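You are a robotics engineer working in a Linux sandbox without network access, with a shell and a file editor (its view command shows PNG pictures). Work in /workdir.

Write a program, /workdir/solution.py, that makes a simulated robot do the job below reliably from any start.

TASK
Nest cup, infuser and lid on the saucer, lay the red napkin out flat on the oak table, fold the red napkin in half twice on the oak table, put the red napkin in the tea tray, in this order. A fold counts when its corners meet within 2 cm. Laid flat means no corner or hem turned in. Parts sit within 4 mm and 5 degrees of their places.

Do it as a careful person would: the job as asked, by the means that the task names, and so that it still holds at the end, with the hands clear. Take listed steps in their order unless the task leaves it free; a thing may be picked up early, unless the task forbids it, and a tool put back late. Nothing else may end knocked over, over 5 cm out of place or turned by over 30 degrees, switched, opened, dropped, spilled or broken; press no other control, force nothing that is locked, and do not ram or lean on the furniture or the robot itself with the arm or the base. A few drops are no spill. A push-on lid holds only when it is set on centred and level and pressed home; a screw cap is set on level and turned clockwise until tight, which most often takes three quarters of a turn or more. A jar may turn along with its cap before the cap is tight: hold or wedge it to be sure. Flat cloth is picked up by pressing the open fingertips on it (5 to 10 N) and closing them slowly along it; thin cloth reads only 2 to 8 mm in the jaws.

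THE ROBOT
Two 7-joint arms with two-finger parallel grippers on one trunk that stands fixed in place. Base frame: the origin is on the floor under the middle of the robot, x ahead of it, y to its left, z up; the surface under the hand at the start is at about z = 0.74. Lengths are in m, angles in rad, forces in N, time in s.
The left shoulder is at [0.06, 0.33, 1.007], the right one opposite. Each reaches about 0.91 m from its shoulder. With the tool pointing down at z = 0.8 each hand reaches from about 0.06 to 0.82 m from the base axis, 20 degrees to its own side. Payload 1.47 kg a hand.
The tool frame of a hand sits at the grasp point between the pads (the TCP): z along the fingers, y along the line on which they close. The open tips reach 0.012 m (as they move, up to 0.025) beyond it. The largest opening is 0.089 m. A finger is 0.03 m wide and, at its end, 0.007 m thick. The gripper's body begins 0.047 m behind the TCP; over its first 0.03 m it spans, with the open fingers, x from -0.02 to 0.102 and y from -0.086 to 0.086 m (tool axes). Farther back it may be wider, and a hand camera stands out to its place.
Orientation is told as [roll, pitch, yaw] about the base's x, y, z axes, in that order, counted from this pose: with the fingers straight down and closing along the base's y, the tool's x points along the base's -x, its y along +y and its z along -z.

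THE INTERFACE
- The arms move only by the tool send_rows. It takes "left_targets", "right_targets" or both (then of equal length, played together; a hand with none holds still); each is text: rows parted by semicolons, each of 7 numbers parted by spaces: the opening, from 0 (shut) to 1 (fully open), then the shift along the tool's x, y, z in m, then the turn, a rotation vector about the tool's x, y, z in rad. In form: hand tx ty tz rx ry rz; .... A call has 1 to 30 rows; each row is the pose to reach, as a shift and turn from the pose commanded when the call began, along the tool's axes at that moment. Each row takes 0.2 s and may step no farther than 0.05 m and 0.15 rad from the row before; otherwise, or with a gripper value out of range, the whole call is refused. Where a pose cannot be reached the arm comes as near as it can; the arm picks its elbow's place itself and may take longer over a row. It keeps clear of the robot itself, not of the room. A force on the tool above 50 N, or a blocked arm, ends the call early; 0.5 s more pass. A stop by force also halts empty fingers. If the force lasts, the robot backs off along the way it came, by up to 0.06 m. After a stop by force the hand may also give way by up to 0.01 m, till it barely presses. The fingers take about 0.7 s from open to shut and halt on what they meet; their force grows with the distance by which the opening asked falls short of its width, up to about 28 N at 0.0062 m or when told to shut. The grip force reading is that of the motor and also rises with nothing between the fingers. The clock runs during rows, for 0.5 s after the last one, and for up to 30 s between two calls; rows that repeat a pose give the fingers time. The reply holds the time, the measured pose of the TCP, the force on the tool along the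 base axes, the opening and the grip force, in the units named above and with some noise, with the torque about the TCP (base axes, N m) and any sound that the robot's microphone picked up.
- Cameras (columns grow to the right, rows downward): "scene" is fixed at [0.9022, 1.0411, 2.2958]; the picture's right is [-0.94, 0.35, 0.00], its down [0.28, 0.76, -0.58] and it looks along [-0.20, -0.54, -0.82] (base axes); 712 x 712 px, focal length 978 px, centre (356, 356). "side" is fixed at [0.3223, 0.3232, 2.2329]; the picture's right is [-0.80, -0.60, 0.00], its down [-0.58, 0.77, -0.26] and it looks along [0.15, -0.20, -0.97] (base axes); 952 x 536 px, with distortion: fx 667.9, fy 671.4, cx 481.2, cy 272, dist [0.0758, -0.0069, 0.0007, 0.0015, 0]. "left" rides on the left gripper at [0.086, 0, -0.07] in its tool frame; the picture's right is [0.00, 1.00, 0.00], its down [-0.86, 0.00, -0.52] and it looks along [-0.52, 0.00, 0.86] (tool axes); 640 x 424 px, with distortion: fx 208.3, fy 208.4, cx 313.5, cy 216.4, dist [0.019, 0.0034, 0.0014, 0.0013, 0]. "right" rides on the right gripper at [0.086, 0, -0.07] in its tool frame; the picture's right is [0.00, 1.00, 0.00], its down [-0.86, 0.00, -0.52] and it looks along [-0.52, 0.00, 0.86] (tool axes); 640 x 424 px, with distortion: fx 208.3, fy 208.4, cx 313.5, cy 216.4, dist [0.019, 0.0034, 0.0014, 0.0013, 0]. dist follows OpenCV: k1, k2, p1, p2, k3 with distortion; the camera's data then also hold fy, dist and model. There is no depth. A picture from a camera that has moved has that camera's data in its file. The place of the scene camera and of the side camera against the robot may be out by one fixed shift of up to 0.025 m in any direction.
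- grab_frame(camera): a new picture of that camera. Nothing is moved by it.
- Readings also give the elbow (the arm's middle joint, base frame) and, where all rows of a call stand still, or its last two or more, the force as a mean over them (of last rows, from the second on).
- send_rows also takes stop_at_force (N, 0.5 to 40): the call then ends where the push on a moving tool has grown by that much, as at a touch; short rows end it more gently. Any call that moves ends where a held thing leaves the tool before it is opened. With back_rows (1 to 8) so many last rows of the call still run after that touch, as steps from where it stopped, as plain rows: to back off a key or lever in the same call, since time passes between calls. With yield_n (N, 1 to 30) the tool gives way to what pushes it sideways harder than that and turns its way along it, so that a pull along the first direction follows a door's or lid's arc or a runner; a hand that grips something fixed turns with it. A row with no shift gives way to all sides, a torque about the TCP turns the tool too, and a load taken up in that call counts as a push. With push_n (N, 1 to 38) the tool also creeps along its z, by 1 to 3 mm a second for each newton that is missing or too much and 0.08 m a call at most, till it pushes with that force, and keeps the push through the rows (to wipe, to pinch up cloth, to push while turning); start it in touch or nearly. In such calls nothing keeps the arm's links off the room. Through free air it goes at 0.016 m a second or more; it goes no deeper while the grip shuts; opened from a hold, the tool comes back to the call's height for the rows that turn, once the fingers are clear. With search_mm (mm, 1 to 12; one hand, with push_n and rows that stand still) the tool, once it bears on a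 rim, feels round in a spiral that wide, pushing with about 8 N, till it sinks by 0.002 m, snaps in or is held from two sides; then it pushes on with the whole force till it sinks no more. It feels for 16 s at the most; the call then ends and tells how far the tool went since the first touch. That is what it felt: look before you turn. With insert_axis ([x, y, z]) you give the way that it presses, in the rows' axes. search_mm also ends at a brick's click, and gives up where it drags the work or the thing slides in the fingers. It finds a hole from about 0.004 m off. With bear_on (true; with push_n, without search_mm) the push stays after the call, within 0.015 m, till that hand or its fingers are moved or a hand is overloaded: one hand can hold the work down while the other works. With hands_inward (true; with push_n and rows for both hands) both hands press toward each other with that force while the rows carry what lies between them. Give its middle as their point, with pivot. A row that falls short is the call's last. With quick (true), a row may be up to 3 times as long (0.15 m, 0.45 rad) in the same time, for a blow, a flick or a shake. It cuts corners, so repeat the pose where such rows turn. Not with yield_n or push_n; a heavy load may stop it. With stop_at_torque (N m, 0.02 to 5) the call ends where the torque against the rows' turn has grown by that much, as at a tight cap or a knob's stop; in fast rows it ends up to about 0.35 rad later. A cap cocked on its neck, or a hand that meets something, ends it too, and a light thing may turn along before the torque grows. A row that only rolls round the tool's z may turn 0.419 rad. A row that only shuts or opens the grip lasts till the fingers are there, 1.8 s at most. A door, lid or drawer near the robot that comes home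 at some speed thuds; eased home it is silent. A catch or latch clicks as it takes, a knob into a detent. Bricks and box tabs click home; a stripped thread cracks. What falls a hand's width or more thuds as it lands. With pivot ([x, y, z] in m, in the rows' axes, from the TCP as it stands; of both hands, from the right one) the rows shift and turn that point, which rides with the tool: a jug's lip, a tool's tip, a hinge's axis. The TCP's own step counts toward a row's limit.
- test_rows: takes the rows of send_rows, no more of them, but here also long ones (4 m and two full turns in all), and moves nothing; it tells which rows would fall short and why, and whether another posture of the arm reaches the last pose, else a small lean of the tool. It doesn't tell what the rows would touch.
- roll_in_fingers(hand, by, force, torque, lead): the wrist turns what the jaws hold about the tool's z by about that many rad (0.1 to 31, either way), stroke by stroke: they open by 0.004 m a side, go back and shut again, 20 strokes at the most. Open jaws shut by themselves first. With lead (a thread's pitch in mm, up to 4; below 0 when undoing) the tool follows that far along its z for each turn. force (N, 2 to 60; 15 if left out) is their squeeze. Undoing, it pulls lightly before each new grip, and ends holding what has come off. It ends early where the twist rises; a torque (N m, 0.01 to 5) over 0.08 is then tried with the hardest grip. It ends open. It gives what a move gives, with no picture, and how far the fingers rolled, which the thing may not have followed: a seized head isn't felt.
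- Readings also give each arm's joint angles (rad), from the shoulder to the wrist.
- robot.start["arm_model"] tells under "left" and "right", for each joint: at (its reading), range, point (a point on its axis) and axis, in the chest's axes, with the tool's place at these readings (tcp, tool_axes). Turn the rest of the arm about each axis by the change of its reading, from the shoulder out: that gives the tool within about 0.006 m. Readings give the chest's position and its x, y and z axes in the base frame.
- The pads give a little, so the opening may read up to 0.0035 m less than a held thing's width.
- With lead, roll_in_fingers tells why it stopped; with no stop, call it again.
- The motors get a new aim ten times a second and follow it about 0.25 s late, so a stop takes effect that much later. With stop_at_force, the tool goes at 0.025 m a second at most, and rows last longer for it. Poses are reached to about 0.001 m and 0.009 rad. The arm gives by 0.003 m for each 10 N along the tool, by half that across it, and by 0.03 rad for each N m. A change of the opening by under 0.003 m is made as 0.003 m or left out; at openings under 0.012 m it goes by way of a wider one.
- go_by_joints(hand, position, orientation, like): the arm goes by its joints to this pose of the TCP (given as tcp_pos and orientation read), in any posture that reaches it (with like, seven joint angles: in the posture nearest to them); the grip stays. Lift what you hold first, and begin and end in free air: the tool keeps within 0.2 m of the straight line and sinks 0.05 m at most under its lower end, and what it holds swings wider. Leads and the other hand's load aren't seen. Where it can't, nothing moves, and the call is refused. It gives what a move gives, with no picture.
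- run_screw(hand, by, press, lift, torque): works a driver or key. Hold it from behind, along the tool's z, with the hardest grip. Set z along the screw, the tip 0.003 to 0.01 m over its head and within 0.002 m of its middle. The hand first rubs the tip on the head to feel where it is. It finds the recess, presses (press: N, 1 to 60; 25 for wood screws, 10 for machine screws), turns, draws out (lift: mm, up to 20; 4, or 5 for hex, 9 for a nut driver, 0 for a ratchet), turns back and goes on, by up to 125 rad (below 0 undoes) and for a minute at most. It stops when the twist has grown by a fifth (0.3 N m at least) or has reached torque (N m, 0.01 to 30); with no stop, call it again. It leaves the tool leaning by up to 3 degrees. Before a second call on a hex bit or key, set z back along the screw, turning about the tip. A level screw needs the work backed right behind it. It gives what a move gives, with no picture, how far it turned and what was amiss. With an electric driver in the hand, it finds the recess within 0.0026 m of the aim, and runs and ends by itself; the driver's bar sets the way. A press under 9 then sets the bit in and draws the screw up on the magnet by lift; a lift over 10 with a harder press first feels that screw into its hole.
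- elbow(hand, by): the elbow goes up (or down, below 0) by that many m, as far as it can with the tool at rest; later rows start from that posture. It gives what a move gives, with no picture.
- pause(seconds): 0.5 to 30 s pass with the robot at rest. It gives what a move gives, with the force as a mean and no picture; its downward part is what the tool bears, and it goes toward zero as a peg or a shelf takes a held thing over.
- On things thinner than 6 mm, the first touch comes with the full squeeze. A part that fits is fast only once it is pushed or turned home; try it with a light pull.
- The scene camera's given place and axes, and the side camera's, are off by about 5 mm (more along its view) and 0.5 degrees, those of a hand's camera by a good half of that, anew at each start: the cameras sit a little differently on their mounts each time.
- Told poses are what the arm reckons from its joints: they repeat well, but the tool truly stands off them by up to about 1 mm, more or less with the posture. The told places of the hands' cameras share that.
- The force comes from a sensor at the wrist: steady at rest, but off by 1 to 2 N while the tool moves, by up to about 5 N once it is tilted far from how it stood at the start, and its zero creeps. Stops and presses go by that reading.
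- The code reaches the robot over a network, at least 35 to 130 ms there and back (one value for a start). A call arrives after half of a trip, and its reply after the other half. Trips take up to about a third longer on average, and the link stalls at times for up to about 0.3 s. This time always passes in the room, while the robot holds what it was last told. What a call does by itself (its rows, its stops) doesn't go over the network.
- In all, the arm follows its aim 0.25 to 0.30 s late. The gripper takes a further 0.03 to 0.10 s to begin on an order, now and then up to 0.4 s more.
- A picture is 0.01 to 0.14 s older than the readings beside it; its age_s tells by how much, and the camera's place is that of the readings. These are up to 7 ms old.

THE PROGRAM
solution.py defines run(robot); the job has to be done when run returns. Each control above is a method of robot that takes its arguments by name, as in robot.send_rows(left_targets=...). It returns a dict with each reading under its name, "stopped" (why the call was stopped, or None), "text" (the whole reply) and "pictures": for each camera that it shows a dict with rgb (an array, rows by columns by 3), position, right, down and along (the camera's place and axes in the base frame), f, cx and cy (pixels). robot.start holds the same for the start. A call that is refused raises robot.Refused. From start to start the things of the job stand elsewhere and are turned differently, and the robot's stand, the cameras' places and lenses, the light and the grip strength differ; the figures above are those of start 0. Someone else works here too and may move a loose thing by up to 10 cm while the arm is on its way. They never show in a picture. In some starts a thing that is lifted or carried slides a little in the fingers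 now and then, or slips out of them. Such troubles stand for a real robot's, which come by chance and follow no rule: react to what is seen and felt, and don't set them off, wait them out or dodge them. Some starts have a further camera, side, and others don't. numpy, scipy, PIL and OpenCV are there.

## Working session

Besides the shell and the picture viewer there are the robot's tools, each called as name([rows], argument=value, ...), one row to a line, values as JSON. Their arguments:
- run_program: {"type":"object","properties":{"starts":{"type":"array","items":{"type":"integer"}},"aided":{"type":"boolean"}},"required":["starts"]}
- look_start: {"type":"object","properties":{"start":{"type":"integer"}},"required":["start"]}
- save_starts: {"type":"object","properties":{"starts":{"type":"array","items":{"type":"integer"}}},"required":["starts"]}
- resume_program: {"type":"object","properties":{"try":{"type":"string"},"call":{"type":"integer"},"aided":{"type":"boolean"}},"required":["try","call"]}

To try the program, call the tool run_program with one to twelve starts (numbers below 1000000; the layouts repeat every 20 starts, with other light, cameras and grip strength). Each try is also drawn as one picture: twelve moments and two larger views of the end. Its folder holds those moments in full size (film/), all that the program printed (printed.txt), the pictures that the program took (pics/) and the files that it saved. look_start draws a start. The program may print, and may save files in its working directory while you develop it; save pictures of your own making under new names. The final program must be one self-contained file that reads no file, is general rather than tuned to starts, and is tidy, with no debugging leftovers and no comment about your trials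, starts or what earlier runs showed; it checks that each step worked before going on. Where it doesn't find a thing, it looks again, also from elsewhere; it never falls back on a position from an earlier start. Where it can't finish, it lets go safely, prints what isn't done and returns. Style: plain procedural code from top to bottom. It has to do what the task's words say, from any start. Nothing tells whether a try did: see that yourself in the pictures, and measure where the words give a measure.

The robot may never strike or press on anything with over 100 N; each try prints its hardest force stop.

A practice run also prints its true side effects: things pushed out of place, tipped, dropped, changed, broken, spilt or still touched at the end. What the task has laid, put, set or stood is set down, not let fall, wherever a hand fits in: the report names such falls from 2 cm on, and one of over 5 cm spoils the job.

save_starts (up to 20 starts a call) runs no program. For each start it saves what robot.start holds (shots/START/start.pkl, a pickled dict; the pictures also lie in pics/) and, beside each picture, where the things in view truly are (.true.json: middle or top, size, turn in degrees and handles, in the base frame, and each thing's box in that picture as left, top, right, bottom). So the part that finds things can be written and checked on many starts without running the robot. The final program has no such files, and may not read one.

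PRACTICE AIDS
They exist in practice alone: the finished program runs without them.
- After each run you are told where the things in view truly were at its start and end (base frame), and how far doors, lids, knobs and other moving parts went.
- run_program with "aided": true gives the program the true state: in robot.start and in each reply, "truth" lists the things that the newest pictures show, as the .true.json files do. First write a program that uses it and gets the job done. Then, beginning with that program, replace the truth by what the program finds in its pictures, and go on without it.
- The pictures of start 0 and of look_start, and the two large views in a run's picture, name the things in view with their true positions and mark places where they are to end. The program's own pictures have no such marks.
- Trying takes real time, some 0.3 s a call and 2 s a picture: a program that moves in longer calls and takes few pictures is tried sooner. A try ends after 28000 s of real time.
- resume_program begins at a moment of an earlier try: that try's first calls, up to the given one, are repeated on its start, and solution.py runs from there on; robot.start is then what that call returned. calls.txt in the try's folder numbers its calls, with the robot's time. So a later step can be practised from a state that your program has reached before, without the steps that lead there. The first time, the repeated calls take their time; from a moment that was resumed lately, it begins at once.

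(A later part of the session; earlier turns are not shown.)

```bash
cd /workdir; mkdir -p tools view; cat > tools/ov.py <<'E'
import pickle,json,cv2,numpy as np
ims={c:[] for c in ['scene','side','left','right']}
for i in range(20):
    s=pickle.load(open(f'shots/{i}/start.pkl','rb'))
    print('---',i,list(s['pictures']),s['left_tcp_pos'],s['left_orientation'],s['right_tcp_pos'],s['right_orientation'],s['chest position'], s['chest axes'][0])
    T={}
    for c,p in s['pictures'].items():
        ims[c].append(p['rgb'])
        for t in json.load(open(f'shots/{i}/pics/000_{c}.true.json'))['things']:
            T[t['name']+('top' if 'top' in t else '')]=t
    print('   cams',{c:(p['rgb'].shape[:2],round(p['f']),np.round(p['position'],2).tolist()) for c,p in s['pictures'].items()})
    for k,t in T.items():
        print('   ',k,{a:b for a,b in t.items() if a not in('name','box','tilt','corners','own_corners')})
for c,l in ims.items():
    W=480;H=480 if c=='scene' else 318
    l=[cv2.resize(x,(W,H),interpolation=cv2.INTER_AREA) for x in l]
    while len(l)%4: l.append(l[0]*0)
    for h in range(0,len(l),12):
        ll=l[h:h+12]
        m=np.vstack([np.hstack(ll[j:j+4]) for j in range(0,len(ll),4)])
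        cv2.imwrite(f'view/ov_{c}_{h}.png',m[:,:,::-1])
E
python3 tools/ov.py
```

```text
--- 0 ['scene', 'right', 'left', 'side'] [0.6133, 0.2307, 0.9846] [0.0, 0.0, 0.0] [0.3853, -0.2568, 1.0598] [0.0, -0.002, 0.0] [-0.0, -0.0001, 1.0069] [1.0, 0.0004, 0.0]
   cams {'scene': ((712, 712), 978, [0.9, 1.04, 2.3]), 'right': ((424, 640), 208, [0.3, -0.26, 1.13]), 'left': ((424, 640), 208, [0.53, 0.23, 1.06]), 'side': ((536, 952), 668, [0.32, 0.32, 2.23])}
    green cup {'centre': [0.584, -0.339, 0.783], 'size': [0.057, 0.057, 0.075], 'yaw': -108.0, 'foot_top_z': [0.746, 0.821]}
    steel infuser {'centre': [0.48, -0.305, 0.777], 'size': [0.057, 0.057, 0.063], 'yaw': -108.0, 'foot_top_z': [0.746, 0.809]}
    green lid {'centre': [0.563, -0.227, 0.761], 'size': [0.058, 0.058, 0.031], 'yaw': -108.0, 'foot_top_z': [0.746, 0.777]}
    red napkin {'centre': [0.708, 0.429, 0.758], 'top_z': 0.795, 'lies_open': 0.32}
    oak tabletop {'top': [0.674, -0.085, 0.74], 'size': [1.24, 0.81], 'yaw': 90.0}
    tea traytop {'top': [0.538, -0.303, 0.746], 'size': [0.446, 0.246], 'yaw': 72.0}
    tea tray {'centre': [0.538, -0.303, 0.751], 'size': [0.46, 0.26, 0.022], 'yaw': 72.0, 'foot_top_z': [0.74, 0.762]}
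    saucer {'centre': [0.49, -0.453, 0.752], 'size': [0.11, 0.11, 0.012], 'yaw': -108.0, 'foot_top_z': [0.746, 0.758]}
--- 1 ['scene', 'right', 'left', 'side'] [0.4544, 0.0892, 1.0365] [0.0, 0.0, 0.001] [0.4249, -0.3225, 1.0061] [0.0, 0.0, 0.001] [0.0001, -0.0001, 1.007] [1.0, 0.0004, 0.0]
   cams {'scene': ((712, 712), 735, [0.73, 0.67, 1.6]), 'right': ((424, 640), 208, [0.34, -0.32, 1.08]), 'left': ((424, 640), 208, [0.37, 0.09, 1.11]), 'side': ((536, 952), 492, [0.64, 0.09, 1.92])}
    green cup {'centre': [0.543, -0.315, 0.783], 'size': [0.057, 0.057, 0.075], 'yaw': 24.0, 'foot_top_z': [0.746, 0.821]}
    steel infuser {'centre': [0.588, -0.416, 0.777], 'size': [0.057, 0.057, 0.063], 'yaw': 24.0, 'foot_top_z': [0.746, 0.809]}
    green lid {'centre': [0.474, -0.406, 0.761], 'size': [0.058, 0.058, 0.031], 'yaw': 24.0, 'foot_top_z': [0.746, 0.777]}
    red napkin {'centre': [0.694, 0.325, 0.758], 'top_z': 0.807, 'lies_open': 0.33}
    oak tabletop {'top': [0.674, -0.185, 0.74], 'size': [1.24, 0.81], 'yaw': 90.0}
    tea traytop {'top': [0.547, -0.374, 0.746], 'size': [0.446, 0.246], 'yaw': -156.0}
    tea tray {'centre': [0.547, -0.374, 0.751], 'size': [0.46, 0.26, 0.022], 'yaw': -156.0, 'foot_top_z': [0.74, 0.762]}
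    saucer {'centre': [0.692, -0.31, 0.752], 'size': [0.11, 0.11, 0.012], 'yaw': 24.0, 'foot_top_z': [0.746, 0.758]}
--- 2 ['scene', 'right', 'left', 'side'] [0.3892, 0.0429, 1.0504] [0.0, 0.0, 0.001] [0.3745, -0.271, 1.0946] [0.007, -0.002, 0.0] [0.0, -0.0, 1.0069] [1.0, 0.0004, 0.0]
   cams {'scene': ((712, 712), 583, [0.76, -0.59, 1.72]), 'right': ((424, 640), 208, [0.29, -0.27, 1.16]), 'left': ((424, 640), 208, [0.3, 0.04, 1.12]), 'side': ((536, 952), 710, [0.57, -0.04, 1.91])}
    green cup {'centre': [0.485, -0.415, 0.783], 'size': [0.057, 0.057, 0.075], 'yaw': -157.0, 'foot_top_z': [0.746, 0.821]}
    steel infuser {'centre': [0.441, -0.314, 0.777], 'size': [0.057, 0.057, 0.063], 'yaw': -157.0, 'foot_top_z': [0.746, 0.809]}
    green lid {'centre': [0.555, -0.325, 0.761], 'size': [0.058, 0.058, 0.031], 'yaw': -157.0, 'foot_top_z': [0.746, 0.777]}
    red napkin {'centre': [0.663, 0.242, 0.758], 'top_z': 0.804, 'lies_open': 0.32}
    oak tabletop {'top': [0.624, -0.235, 0.74], 'size': [1.24, 0.81], 'yaw': 90.0}
    tea traytop {'top': [0.481, -0.357, 0.746], 'size': [0.446, 0.246], 'yaw': 23.0}
    tea tray {'centre': [0.481, -0.357, 0.751], 'size': [0.46, 0.26, 0.022], 'yaw': 23.0, 'foot_top_z': [0.74, 0.762]}
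    saucer {'centre': [0.336, -0.42, 0.752], 'size': [0.11, 0.11, 0.012], 'yaw': -157.0, 'foot_top_z': [0.746, 0.758]}
--- 3 ['scene', 'right', 'left', 'side'] [0.3809, 0.263, 1.0896] [0.0, -0.002, 0.003] [0.4488, -0.1129, 1.0198] [0.0, 0.0, 0.0] [0.0001, 0.0, 1.007] [1.0, 0.0, 0.0]
   cams {'scene': ((712, 712), 738, [0.76, 0.79, 1.51]), 'right': ((424, 640), 208, [0.36, -0.11, 1.09]), 'left': ((424, 640), 208, [0.29, 0.26, 1.16]), 'side': ((536, 952), 652, [0.67, 0.14, 1.83])}
    green cup {'centre': [0.513, -0.147, 0.783], 'size': [0.057, 0.057, 0.075], 'yaw': -96.0, 'foot_top_z': [0.746, 0.821]}
    steel infuser {'centre': [0.403, -0.136, 0.777], 'size': [0.057, 0.057, 0.063], 'yaw': -96.0, 'foot_top_z': [0.746, 0.809]}
    green lid {'centre': [0.468, -0.042, 0.761], 'size': [0.058, 0.058, 0.031], 'yaw': -96.0, 'foot_top_z': [0.746, 0.777]}
    red napkin {'centre': [0.632, 0.459, 0.754], 'top_z': 0.788, 'lies_open': 0.37}
    oak tabletop {'top': [0.674, -0.035, 0.74], 'size': [1.24, 0.81], 'yaw': 90.0}
    tea traytop {'top': [0.46, -0.122, 0.746], 'size': [0.446, 0.246], 'yaw': 84.0}
    tea tray {'centre': [0.46, -0.122, 0.751], 'size': [0.46, 0.26, 0.022], 'yaw': 84.0, 'foot_top_z': [0.74, 0.762]}
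    saucer {'centre': [0.444, -0.279, 0.752], 'size': [0.11, 0.11, 0.012], 'yaw': -96.0, 'foot_top_z': [0.746, 0.758]}
--- 4 ['scene', 'right', 'left', 'side'] [0.4359, 0.1549, 0.9963] [0.0, 0.0, 0.0] [0.4233, -0.1868, 1.0836] [0.0, 0.0, 0.0] [0.0, -0.0001, 1.0069] [1.0, 0.0004, 0.0]
   cams {'scene': ((712, 712), 600, [0.69, -0.51, 1.69]), 'right': ((424, 640), 208, [0.34, -0.19, 1.15]), 'left': ((424, 640), 208, [0.35, 0.16, 1.07]), 'side': ((536, 952), 648, [0.26, 0.33, 1.84])}
    green cup {'centre': [0.538, -0.135, 0.783], 'size': [0.057, 0.057, 0.075], 'yaw': 17.0, 'foot_top_z': [0.746, 0.821]}
    steel infuser {'centre': [0.571, -0.24, 0.777], 'size': [0.057, 0.057, 0.063], 'yaw': 17.0, 'foot_top_z': [0.746, 0.809]}
    green lid {'centre': [0.459, -0.218, 0.761], 'size': [0.058, 0.058, 0.031], 'yaw': 17.0, 'foot_top_z': [0.746, 0.777]}
    red napkin {'centre': [0.672, 0.414, 0.755], 'top_z': 0.799, 'lies_open': 0.36}
    oak tabletop {'top': [0.674, -0.085, 0.74], 'size': [1.24, 0.81], 'yaw': 90.0}
    tea traytop {'top': [0.535, -0.194, 0.746], 'size': [0.446, 0.246], 'yaw': -163.0}
    tea tray {'centre': [0.535, -0.194, 0.751], 'size': [0.46, 0.26, 0.022], 'yaw': -163.0, 'foot_top_z': [0.74, 0.762]}
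    saucer {'centre': [0.686, -0.146, 0.752], 'size': [0.11, 0.11, 0.012], 'yaw': 17.0, 'foot_top_z': [0.746, 0.758]}
--- 5 ['scene', 'right', 'left', 'side'] [0.3866, 0.0607, 1.0805] [0.0, 0.0, 0.0] [0.46, -0.3789, 1.0658] [0.0, 0.0, 0.0] [-0.0, 0.0001, 1.007] [1.0, 0.0, 0.0]
   cams {'scene': ((712, 712), 687, [0.67, 0.55, 1.66]), 'right': ((424, 640), 208, [0.37, -0.38, 1.14]), 'left': ((424, 640), 208, [0.3, 0.06, 1.15]), 'side': ((536, 952), 710, [0.21, 0.01, 1.9])}
    green cup {'centre': [0.491, -0.447, 0.783], 'size': [0.057, 0.057, 0.075], 'yaw': -112.0, 'foot_top_z': [0.746, 0.821]}
    steel infuser {'centre': [0.388, -0.406, 0.777], 'size': [0.057, 0.057, 0.063], 'yaw': -112.0, 'foot_top_z': [0.746, 0.809]}
    green lid {'centre': [0.476, -0.334, 0.761], 'size': [0.058, 0.058, 0.031], 'yaw': -112.0, 'foot_top_z': [0.746, 0.777]}
    red napkin {'centre': [0.604, 0.284, 0.757], 'top_z': 0.794, 'lies_open': 0.31}
    oak tabletop {'top': [0.624, -0.185, 0.74], 'size': [1.24, 0.81], 'yaw': 90.0}
    tea traytop {'top': [0.447, -0.408, 0.746], 'size': [0.446, 0.246], 'yaw': 68.0}
    tea tray {'centre': [0.447, -0.408, 0.751], 'size': [0.46, 0.26, 0.022], 'yaw': 68.0, 'foot_top_z': [0.74, 0.762]}
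    saucer {'centre': [0.389, -0.555, 0.752], 'size': [0.11, 0.11, 0.012], 'yaw': -112.0, 'foot_top_z': [0.746, 0.758]}
--- 6 ['scene', 'right', 'left', 'side'] [0.4112, 0.2129, 1.0938] [0.0, 0.0, 0.0] [0.3735, -0.5793, 1.0896] [0.0, 0.0, 0.0] [0.0001, -0.0001, 1.0068] [1.0, 0.0, 0.0]
   cams {'scene': ((712, 712), 639, [0.83, 0.62, 1.67]), 'right': ((424, 640), 208, [0.29, -0.58, 1.16]), 'left': ((424, 640), 208, [0.32, 0.21, 1.16]), 'side': ((536, 952), 675, [0.33, 0.2, 1.92])}
    green cup {'centre': [0.469, -0.238, 0.783], 'size': [0.057, 0.057, 0.075], 'yaw': -180.0, 'foot_top_z': [0.746, 0.821]}
    steel infuser {'centre': [0.469, -0.128, 0.777], 'size': [0.057, 0.057, 0.063], 'yaw': -180.0, 'foot_top_z': [0.746, 0.809]}
    green lid {'centre': [0.569, -0.182, 0.761], 'size': [0.058, 0.058, 0.031], 'yaw': -180.0, 'foot_top_z': [0.746, 0.777]}
    red napkin {'centre': [0.615, 0.418, 0.755], 'top_z': 0.79, 'lies_open': 0.33}
    oak tabletop {'top': [0.624, -0.035, 0.74], 'size': [1.24, 0.81], 'yaw': 90.0}
    tea traytop {'top': [0.489, -0.183, 0.746], 'size': [0.446, 0.246], 'yaw': 0.0}
--- 7 ['scene', 'right', 'left', 'side'] [0.481, 0.2331, 1.0021] [-0.002, -0.002, 0.002] [0.3727, -0.5803, 1.0657] [0.0, 0.0, 0.0] [-0.0001, -0.0001, 1.0071] [1.0, 0.0004, 0.0]
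   cams {'scene': ((712, 712), 605, [0.75, 0.52, 1.7]), 'right': ((424, 640), 208, [0.29, -0.58, 1.14]), 'left': ((424, 640), 208, [0.39, 0.23, 1.07]), 'side': ((536, 952), 582, [0.76, -0.23, 1.85])}
    green cup {'centre': [0.436, -0.163, 0.783], 'size': [0.057, 0.057, 0.075], 'yaw': 116.0, 'foot_top_z': [0.746, 0.821]}
    steel infuser {'centre': [0.535, -0.115, 0.777], 'size': [0.057, 0.057, 0.063], 'yaw': 116.0, 'foot_top_z': [0.746, 0.809]}
    green lid {'centre': [0.529, -0.229, 0.761], 'size': [0.058, 0.058, 0.031], 'yaw': 116.0, 'foot_top_z': [0.746, 0.777]}
    red napkin {'centre': [0.588, 0.434, 0.76], 'top_z': 0.811, 'lies_open': 0.24}
    oak tabletop {'top': [0.624, -0.085, 0.74], 'size': [1.24, 0.81], 'yaw': 90.0}
    tea traytop {'top': [0.494, -0.157, 0.746], 'size': [0.446, 0.246], 'yaw': -64.0}
    saucer {'centre': [0.425, -0.014, 0.752], 'size': [0.11, 0.11, 0.012], 'yaw': 116.0, 'foot_top_z': [0.746, 0.758]}
--- 8 ['scene', 'right', 'left', 'side'] [0.3952, 0.2403, 1.063] [0.0, -0.002, 0.0] [0.4501, -0.1093, 1.0166] [0.0, 0.0, -0.001] [-0.0001, 0.0001, 1.0071] [1.0, 0.0, 0.0]
   cams {'scene': ((712, 712), 793, [0.96, 0.66, 1.43]), 'right': ((424, 640), 208, [0.36, -0.11, 1.09]), 'left': ((424, 640), 208, [0.31, 0.24, 1.13]), 'side': ((536, 952), 592, [0.35, 0.32, 1.78])}
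    green cup {'centre': [0.488, -0.128, 0.783], 'size': [0.057, 0.057, 0.075], 'yaw': -96.0, 'foot_top_z': [0.746, 0.821]}
    steel infuser {'centre': [0.378, -0.118, 0.777], 'size': [0.057, 0.057, 0.063], 'yaw': -96.0, 'foot_top_z': [0.746, 0.809]}
    green lid {'centre': [0.443, -0.023, 0.761], 'size': [0.058, 0.058, 0.031], 'yaw': -96.0, 'foot_top_z': [0.746, 0.777]}
    red napkin {'centre': [0.667, 0.375, 0.757], 'top_z': 0.803, 'lies_open': 0.31}
    oak tabletop {'top': [0.674, -0.085, 0.74], 'size': [1.24, 0.81], 'yaw': 90.0}
    tea traytop {'top': [0.435, -0.103, 0.746], 'size': [0.446, 0.246], 'yaw': 84.0}
    tea tray {'centre': [0.435, -0.103, 0.751], 'size': [0.46, 0.26, 0.022], 'yaw': 84.0, 'foot_top_z': [0.74, 0.762]}
    saucer {'centre': [0.42, -0.26, 0.752], 'size': [0.11, 0.11, 0.012], 'yaw': -96.0, 'foot_top_z': [0.746, 0.758]}
--- 9 ['scene', 'right', 'left', 'side'] [0.4494, 0.1112, 1.0035] [0.0, 0.0, 0.002] [0.3895, -0.2498, 1.0708] [0.0, -0.002, 0.002] [0.0001, 0.0001, 1.0069] [1.0, 0.0004, 0.0]
   cams {'scene': ((712, 712), 708, [0.73, 0.53, 1.71]), 'right': ((424, 640), 208, [0.3, -0.25, 1.14]), 'left': ((424, 640), 208, [0.36, 0.11, 1.07]), 'side': ((536, 952), 379, [0.62, -0.27, 1.92])}
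    green cup {'centre': [0.391, -0.37, 0.783], 'size': [0.057, 0.057, 0.075], 'yaw': 107.0, 'foot_top_z': [0.746, 0.821]}
    steel infuser {'centre': [0.496, -0.338, 0.777], 'size': [0.057, 0.057, 0.063], 'yaw': 107.0, 'foot_top_z': [0.746, 0.809]}
    green lid {'centre': [0.473, -0.449, 0.761], 'size': [0.058, 0.058, 0.031], 'yaw': 107.0, 'foot_top_z': [0.746, 0.777]}
    red napkin {'centre': [0.591, 0.357, 0.758], 'top_z': 0.799, 'lies_open': 0.29}
    oak tabletop {'top': [0.624, -0.135, 0.74], 'size': [1.24, 0.81], 'yaw': 90.0}
    tea traytop {'top': [0.449, -0.373, 0.746], 'size': [0.446, 0.246], 'yaw': -73.0}
    saucer {'centre': [0.403, -0.222, 0.752], 'size': [0.11, 0.11, 0.012], 'yaw': 107.0, 'foot_top_z': [0.746, 0.758]}
    tea tray {'centre': [0.449, -0.373, 0.751], 'size': [0.46, 0.26, 0.022], 'yaw': -73.0, 'foot_top_z': [0.74, 0.762]}
--- 10 ['scene', 'right', 'left', 'side'] [0.448, 0.116, 1.0084] [0.0, 0.0, 0.0] [0.5649, -0.3397, 1.03] [0.0, 0.002, 0.002] [0.0001, 0.0002, 1.0069] [1.0, 0.0, 0.0]
   cams {'scene': ((712, 712), 776, [0.78, 0.5, 1.7]), 'right': ((424, 640), 208, [0.48, -0.34, 1.1]), 'left': ((424, 640), 208, [0.36, 0.12, 1.08]), 'side': ((536, 952), 419, [0.6, -0.06, 1.88])}
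    green cup {'centre': [0.55, -0.225, 0.783], 'size': [0.057, 0.057, 0.075], 'yaw': 9.0, 'foot_top_z': [0.746, 0.821]}
    steel infuser {'centre': [0.567, -0.333, 0.777], 'size': [0.057, 0.057, 0.063], 'yaw': 9.0, 'foot_top_z': [0.746, 0.809]}
    green lid {'centre': [0.46, -0.295, 0.761], 'size': [0.058, 0.058, 0.031], 'yaw': 9.0, 'foot_top_z': [0.746, 0.777]}
    red napkin {'centre': [0.658, 0.286, 0.76], 'top_z': 0.817, 'lies_open': 0.28}
    oak tabletop {'top': [0.674, -0.185, 0.74], 'size': [1.24, 0.81], 'yaw': 90.0}
    tea traytop {'top': [0.539, -0.282, 0.746], 'size': [0.446, 0.246], 'yaw': -171.0}
    tea tray {'centre': [0.539, -0.282, 0.751], 'size': [0.46, 0.26, 0.022], 'yaw': -171.0, 'foot_top_z': [0.74, 0.762]}
    saucer {'centre': [0.695, -0.257, 0.752], 'size': [0.11, 0.11, 0.012], 'yaw': 9.0, 'foot_top_z': [0.746, 0.758]}
--- 11 ['scene', 'right', 'left', 'side'] [0.3806, 0.0931, 1.0618] [0.0, -0.002, 0.0] [0.4492, -0.332, 1.0442] [0.0, 0.0, 0.0] [-0.0001, 0.0001, 1.0069] [1.0, 0.0004, 0.0]
   cams {'scene': ((712, 712), 743, [0.72, 0.49, 1.69]), 'right': ((424, 640), 208, [0.36, -0.33, 1.11]), 'left': ((424, 640), 208, [0.29, 0.09, 1.13]), 'side': ((536, 952), 539, [0.55, -0.07, 1.86])}
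    green cup {'centre': [0.474, -0.355, 0.783], 'size': [0.057, 0.057, 0.075], 'yaw': 179.0, 'foot_top_z': [0.746, 0.821]}
    steel infuser {'centre': [0.476, -0.245, 0.777], 'size': [0.057, 0.057, 0.063], 'yaw': 179.0, 'foot_top_z': [0.746, 0.809]}
    green lid {'centre': [0.575, -0.303, 0.761], 'size': [0.058, 0.058, 0.031], 'yaw': 179.0, 'foot_top_z': [0.746, 0.777]}
    red napkin {'centre': [0.557, 0.316, 0.759], 'top_z': 0.806, 'lies_open': 0.31}
    oak tabletop {'top': [0.624, -0.185, 0.74], 'size': [1.24, 0.81], 'yaw': 90.0}
    tea traytop {'top': [0.495, -0.301, 0.746], 'size': [0.446, 0.246], 'yaw': -1.0}
    tea tray {'centre': [0.495, -0.301, 0.751], 'size': [0.46, 0.26, 0.022], 'yaw': -1.0, 'foot_top_z': [0.74, 0.762]}
    saucer {'centre': [0.337, -0.297, 0.752], 'size': [0.11, 0.11, 0.012], 'yaw': 179.0, 'foot_top_z': [0.746, 0.758]}
--- 12 ['scene', 'right', 'left', 'side'] [0.4566, 0.0763, 1.0448] [0.0, 0.0, 0.0] [0.471, -0.3685, 1.068] [0.002, 0.0, 0.0] [0.0, -0.0, 1.007] [1.0, 0.0, 0.0]
   cams {'scene': ((712, 712), 700, [0.77, 0.63, 1.49]), 'right': ((424, 640), 208, [0.39, -0.37, 1.14]), 'left': ((424, 640), 208, [0.37, 0.08, 1.11]), 'side': ((536, 952), 704, [0.43, -0.01, 1.9])}
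    green cup {'centre': [0.35, -0.386, 0.783], 'size': [0.057, 0.057, 0.075], 'yaw': 89.0, 'foot_top_z': [0.746, 0.821]}
    steel infuser {'centre': [0.46, -0.388, 0.777], 'size': [0.057, 0.057, 0.063], 'yaw': 89.0, 'foot_top_z': [0.746, 0.809]}
    green lid {'centre': [0.404, -0.487, 0.761], 'size': [0.058, 0.058, 0.031], 'yaw': 89.0, 'foot_top_z': [0.746, 0.777]}
    red napkin {'centre': [0.642, 0.332, 0.756], 'top_z': 0.797, 'lies_open': 0.32}
    oak tabletop {'top': [0.674, -0.185, 0.74], 'size': [1.24, 0.81], 'yaw': 90.0}
    tea traytop {'top': [0.405, -0.407, 0.746], 'size': [0.446, 0.246], 'yaw': -91.0}
    tea tray {'centre': [0.405, -0.407, 0.751], 'size': [0.46, 0.26, 0.022], 'yaw': -91.0, 'foot_top_z': [0.74, 0.762]}
    saucer {'centre': [0.407, -0.249, 0.752], 'size': [0.11, 0.11, 0.012], 'yaw': 89.0, 'foot_top_z': [0.746, 0.758]}
--- 13 ['scene', 'right', 'left', 'side'] [0.4273, 0.1777, 1.0022] [0.0, 0.002, 0.002] [0.4132, -0.2084, 1.0413] [-0.002, -0.002, 0.0] [-0.0001, -0.0001, 1.007] [1.0, 0.0004, 0.0]
   cams {'scene': ((712, 712), 584, [0.79, -0.58, 1.7]), 'right': ((424, 640), 208, [0.33, -0.21, 1.11]), 'left': ((424, 640), 208, [0.34, 0.18, 1.07]), 'side': ((536, 952), 496, [0.52, 0.19, 1.91])}
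    green cup {'centre': [0.577, -0.237, 0.783], 'size': [0.057, 0.057, 0.075], 'yaw': -34.0, 'foot_top_z': [0.746, 0.821]}
    steel infuser {'centre': [0.516, -0.329, 0.777], 'size': [0.057, 0.057, 0.063], 'yaw': -34.0, 'foot_top_z': [0.746, 0.809]}
    green lid {'centre': [0.464, -0.227, 0.761], 'size': [0.058, 0.058, 0.031], 'yaw': -34.0, 'foot_top_z': [0.746, 0.777]}
    red napkin {'centre': [0.681, 0.341, 0.757], 'top_z': 0.799, 'lies_open': 0.32}
    oak tabletop {'top': [0.674, -0.135, 0.74], 'size': [1.24, 0.81], 'yaw': 90.0}
    tea traytop {'top': [0.53, -0.272, 0.746], 'size': [0.446, 0.246], 'yaw': 146.0}
    tea tray {'centre': [0.53, -0.272, 0.751], 'size': [0.46, 0.26, 0.022], 'yaw': 146.0, 'foot_top_z': [0.74, 0.762]}
    saucer {'centre': [0.661, -0.36, 0.752], 'size': [0.11, 0.11, 0.012], 'yaw': -34.0, 'foot_top_z': [0.746, 0.758]}
--- 14 ['scene', 'right', 'left', 'side'] [0.4275, 0.1769, 1.0076] [0.0, -0.002, 0.0] [0.4105, -0.214, 1.0546] [0.0, -0.002, 0.0] [-0.0001, 0.0, 1.0068] [1.0, 0.0004, 0.0]
   cams {'scene': ((712, 712), 764, [0.82, -0.48, 1.73]), 'right': ((424, 640), 208, [0.32, -0.21, 1.12]), 'left': ((424, 640), 208, [0.34, 0.18, 1.08]), 'side': ((536, 952), 525, [0.65, 0.27, 1.9])}
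    green cup {'centre': [0.608, -0.2, 0.783], 'size': [0.057, 0.057, 0.075], 'yaw': -19.0, 'foot_top_z': [0.746, 0.821]}
    steel infuser {'centre': [0.572, -0.303, 0.777], 'size': [0.057, 0.057, 0.063], 'yaw': -19.0, 'foot_top_z': [0.746, 0.809]}
    green lid {'centre': [0.496, -0.218, 0.761], 'size': [0.058, 0.058, 0.031], 'yaw': -19.0, 'foot_top_z': [0.746, 0.777]}
    red napkin {'centre': [0.66, 0.383, 0.753], 'top_z': 0.785, 'lies_open': 0.34}
    oak tabletop {'top': [0.674, -0.085, 0.74], 'size': [1.24, 0.81], 'yaw': 90.0}
    tea traytop {'top': [0.571, -0.245, 0.746], 'size': [0.446, 0.246], 'yaw': 161.0}
    tea tray {'centre': [0.571, -0.245, 0.751], 'size': [0.46, 0.26, 0.022], 'yaw': 161.0, 'foot_top_z': [0.74, 0.762]}
    saucer {'centre': [0.72, -0.297, 0.752], 'size': [0.11, 0.11, 0.012], 'yaw': -19.0, 'foot_top_z': [0.746, 0.758]}
--- 15 ['scene', 'right', 'left', 'side'] [0.3869, 0.0607, 1.0682] [-0.002, 0.0, 0.0] [0.3728, -0.2741, 1.088] [0.0, 0.0, 0.002] [-0.0002, -0.0, 1.0069] [1.0, 0.0004, 0.0]
   cams {'scene': ((712, 712), 700, [0.71, 0.62, 1.63]), 'right': ((424, 640), 208, [0.29, -0.27, 1.16]), 'left': ((424, 640), 208, [0.3, 0.06, 1.14]), 'side': ((536, 952), 710, [0.74, -0.03, 1.89])}
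    green cup {'centre': [0.548, -0.418, 0.783], 'size': [0.057, 0.057, 0.075], 'yaw': -169.0, 'foot_top_z': [0.746, 0.821]}
    steel infuser {'centre': [0.527, -0.309, 0.777], 'size': [0.057, 0.057, 0.063], 'yaw': -169.0, 'foot_top_z': [0.746, 0.809]}
    green lid {'centre': [0.636, -0.345, 0.761], 'size': [0.058, 0.058, 0.031], 'yaw': -169.0, 'foot_top_z': [0.746, 0.777]}
    red napkin {'centre': [0.614, 0.307, 0.756], 'top_z': 0.807, 'lies_open': 0.33}
    oak tabletop {'top': [0.674, -0.185, 0.74], 'size': [1.24, 0.81], 'yaw': 90.0}
    tea traytop {'top': [0.557, -0.36, 0.746], 'size': [0.446, 0.246], 'yaw': 11.0}
    saucer {'centre': [0.402, -0.389, 0.752], 'size': [0.11, 0.11, 0.012], 'yaw': -169.0, 'foot_top_z': [0.746, 0.758]}
    tea tray {'centre': [0.557, -0.36, 0.751], 'size': [0.46, 0.26, 0.022], 'yaw': 11.0, 'foot_top_z': [0.74, 0.762]}
--- 16 ['scene', 'right', 'left', 'side'] [0.3847, 0.257, 1.0802] [0.0, 0.0, 0.0] [0.4377, -0.1498, 1.0389] [0.0, 0.0, 0.002] [-0.0, -0.0, 1.0073] [1.0, 0.0004, 0.0]
   cams {'scene': ((712, 712), 645, [0.73, -0.57, 1.53]), 'right': ((424, 640), 208, [0.35, -0.15, 1.11]), 'left': ((424, 640), 208, [0.3, 0.26, 1.15]), 'side': ((536, 952), 474, [0.48, 0.28, 1.84])}
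    green cup {'centre': [0.439, -0.069, 0.783], 'size': [0.057, 0.057, 0.075], 'yaw': 75.0, 'foot_top_z': [0.746, 0.821]}
    steel infuser {'centre': [0.545, -0.098, 0.777], 'size': [0.057, 0.057, 0.063], 'yaw': 75.0, 'foot_top_z': [0.746, 0.809]}
    green lid {'centre': [0.466, -0.18, 0.761], 'size': [0.058, 0.058, 0.031], 'yaw': 75.0, 'foot_top_z': [0.746, 0.777]}
    red napkin {'centre': [0.625, 0.385, 0.756], 'top_z': 0.794, 'lies_open': 0.34}
    oak tabletop {'top': [0.624, -0.085, 0.74], 'size': [1.24, 0.81], 'yaw': 90.0}
    tea traytop {'top': [0.487, -0.103, 0.746], 'size': [0.446, 0.246], 'yaw': -105.0}
    tea tray {'centre': [0.487, -0.103, 0.751], 'size': [0.46, 0.26, 0.022], 'yaw': -105.0, 'foot_top_z': [0.74, 0.762]}
    saucer {'centre': [0.529, 0.049, 0.752], 'size': [0.11, 0.11, 0.012], 'yaw': 75.0, 'foot_top_z': [0.746, 0.758]}
--- 17 ['scene', 'right', 'left', 'side'] [0.4333, 0.1628, 1.0703] [0.0, 0.0, 0.002] [0.4038, -0.2269, 1.0945] [0.0, -0.004, -0.002] [-0.0001, -0.0, 1.0069] [1.0, 0.0004, 0.0]
   cams {'scene': ((712, 712), 719, [0.85, 0.42, 1.69]), 'right': ((424, 640), 208, [0.32, -0.23, 1.16]), 'left': ((424, 640), 208, [0.35, 0.16, 1.14]), 'side': ((536, 952), 710, [0.77, 0.1, 2.19])}
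    green cup {'centre': [0.506, -0.298, 0.783], 'size': [0.057, 0.057, 0.075], 'yaw': -93.0, 'foot_top_z': [0.746, 0.821]}
    steel infuser {'centre': [0.396, -0.291, 0.777], 'size': [0.057, 0.057, 0.063], 'yaw': -93.0, 'foot_top_z': [0.746, 0.809]}
    green lid {'centre': [0.457, -0.195, 0.761], 'size': [0.058, 0.058, 0.031], 'yaw': -93.0, 'foot_top_z': [0.746, 0.777]}
    red napkin {'centre': [0.692, 0.328, 0.756], 'top_z': 0.798, 'lies_open': 0.36}
    oak tabletop {'top': [0.674, -0.135, 0.74], 'size': [1.24, 0.81], 'yaw': 90.0}
    tea traytop {'top': [0.452, -0.275, 0.746], 'size': [0.446, 0.246], 'yaw': 87.0}
    tea tray {'centre': [0.452, -0.275, 0.751], 'size': [0.46, 0.26, 0.022], 'yaw': 87.0, 'foot_top_z': [0.74, 0.762]}
    saucer {'centre': [0.443, -0.433, 0.752], 'size': [0.11, 0.11, 0.012], 'yaw': -93.0, 'foot_top_z': [0.746, 0.758]}
--- 18 ['scene', 'right', 'left', 'side'] [0.4435, 0.1318, 1.0155] [0.0, 0.0, 0.002] [0.417, -0.2002, 1.0476] [0.0, 0.0, 0.0] [-0.0, -0.0001, 1.0072] [1.0, 0.0004, 0.0]
   cams {'scene': ((712, 712), 711, [0.92, 0.69, 1.58]), 'right': ((424, 640), 208, [0.33, -0.2, 1.12]), 'left': ((424, 640), 208, [0.36, 0.13, 1.09]), 'side': ((536, 952), 476, [0.5, 0.33, 1.91])}
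    green cup {'centre': [0.594, -0.283, 0.783], 'size': [0.057, 0.057, 0.075], 'yaw': -53.0, 'foot_top_z': [0.746, 0.821]}
    steel infuser {'centre': [0.506, -0.349, 0.777], 'size': [0.057, 0.057, 0.063], 'yaw': -53.0, 'foot_top_z': [0.746, 0.809]}
    green lid {'centre': [0.49, -0.236, 0.761], 'size': [0.058, 0.058, 0.031], 'yaw': -53.0, 'foot_top_z': [0.746, 0.777]}
    red napkin {'centre': [0.641, 0.385, 0.758], 'top_z': 0.808, 'lies_open': 0.3}
    oak tabletop {'top': [0.674, -0.085, 0.74], 'size': [1.24, 0.81], 'yaw': 90.0}
    tea traytop {'top': [0.538, -0.3, 0.746], 'size': [0.446, 0.246], 'yaw': 127.0}
    tea tray {'centre': [0.538, -0.3, 0.751], 'size': [0.46, 0.26, 0.022], 'yaw': 127.0, 'foot_top_z': [0.74, 0.762]}
    saucer {'centre': [0.633, -0.426, 0.752], 'size': [0.11, 0.11, 0.012], 'yaw': -53.0, 'foot_top_z': [0.746, 0.758]}
--- 19 ['scene', 'right', 'left', 'side'] [0.3792, 0.0989, 1.0883] [-0.002, -0.002, 0.0] [0.4205, -0.193, 1.0811] [0.0, 0.0, 0.0] [0.0, -0.0, 1.0069] [1.0, 0.0004, 0.0]
   cams {'scene': ((712, 712), 679, [0.43, -0.65, 1.68]), 'right': ((424, 640), 208, [0.33, -0.19, 1.15]), 'left': ((424, 640), 208, [0.29, 0.1, 1.16]), 'side': ((536, 952), 516, [0.5, 0.34, 1.83])}
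    green cup {'centre': [0.479, -0.263, 0.783], 'size': [0.057, 0.057, 0.075], 'yaw': 129.0, 'foot_top_z': [0.746, 0.821]}
    steel infuser {'centre': [0.564, -0.194, 0.777], 'size': [0.057, 0.057, 0.063], 'yaw': 129.0, 'foot_top_z': [0.746, 0.809]}
    green lid {'centre': [0.584, -0.306, 0.761], 'size': [0.058, 0.058, 0.031], 'yaw': 129.0, 'foot_top_z': [0.746, 0.777]}
    red napkin {'centre': [0.697, 0.314, 0.759], 'top_z': 0.803, 'lies_open': 0.31}
    oak tabletop {'top': [0.674, -0.185, 0.74], 'size': [1.24, 0.81], 'yaw': 90.0}
    tea traytop {'top': [0.534, -0.244, 0.746], 'size': [0.446, 0.246], 'yaw': -51.0}
    saucer {'centre': [0.435, -0.121, 0.752], 'size': [0.11, 0.11, 0.012], 'yaw': 129.0, 'foot_top_z': [0.746, 0.758]}
    tea tray {'centre': [0.534, -0.244, 0.751], 'size': [0.46, 0.26, 0.022], 'yaw': -51.0, 'foot_top_z': [0.74, 0.762]}
```

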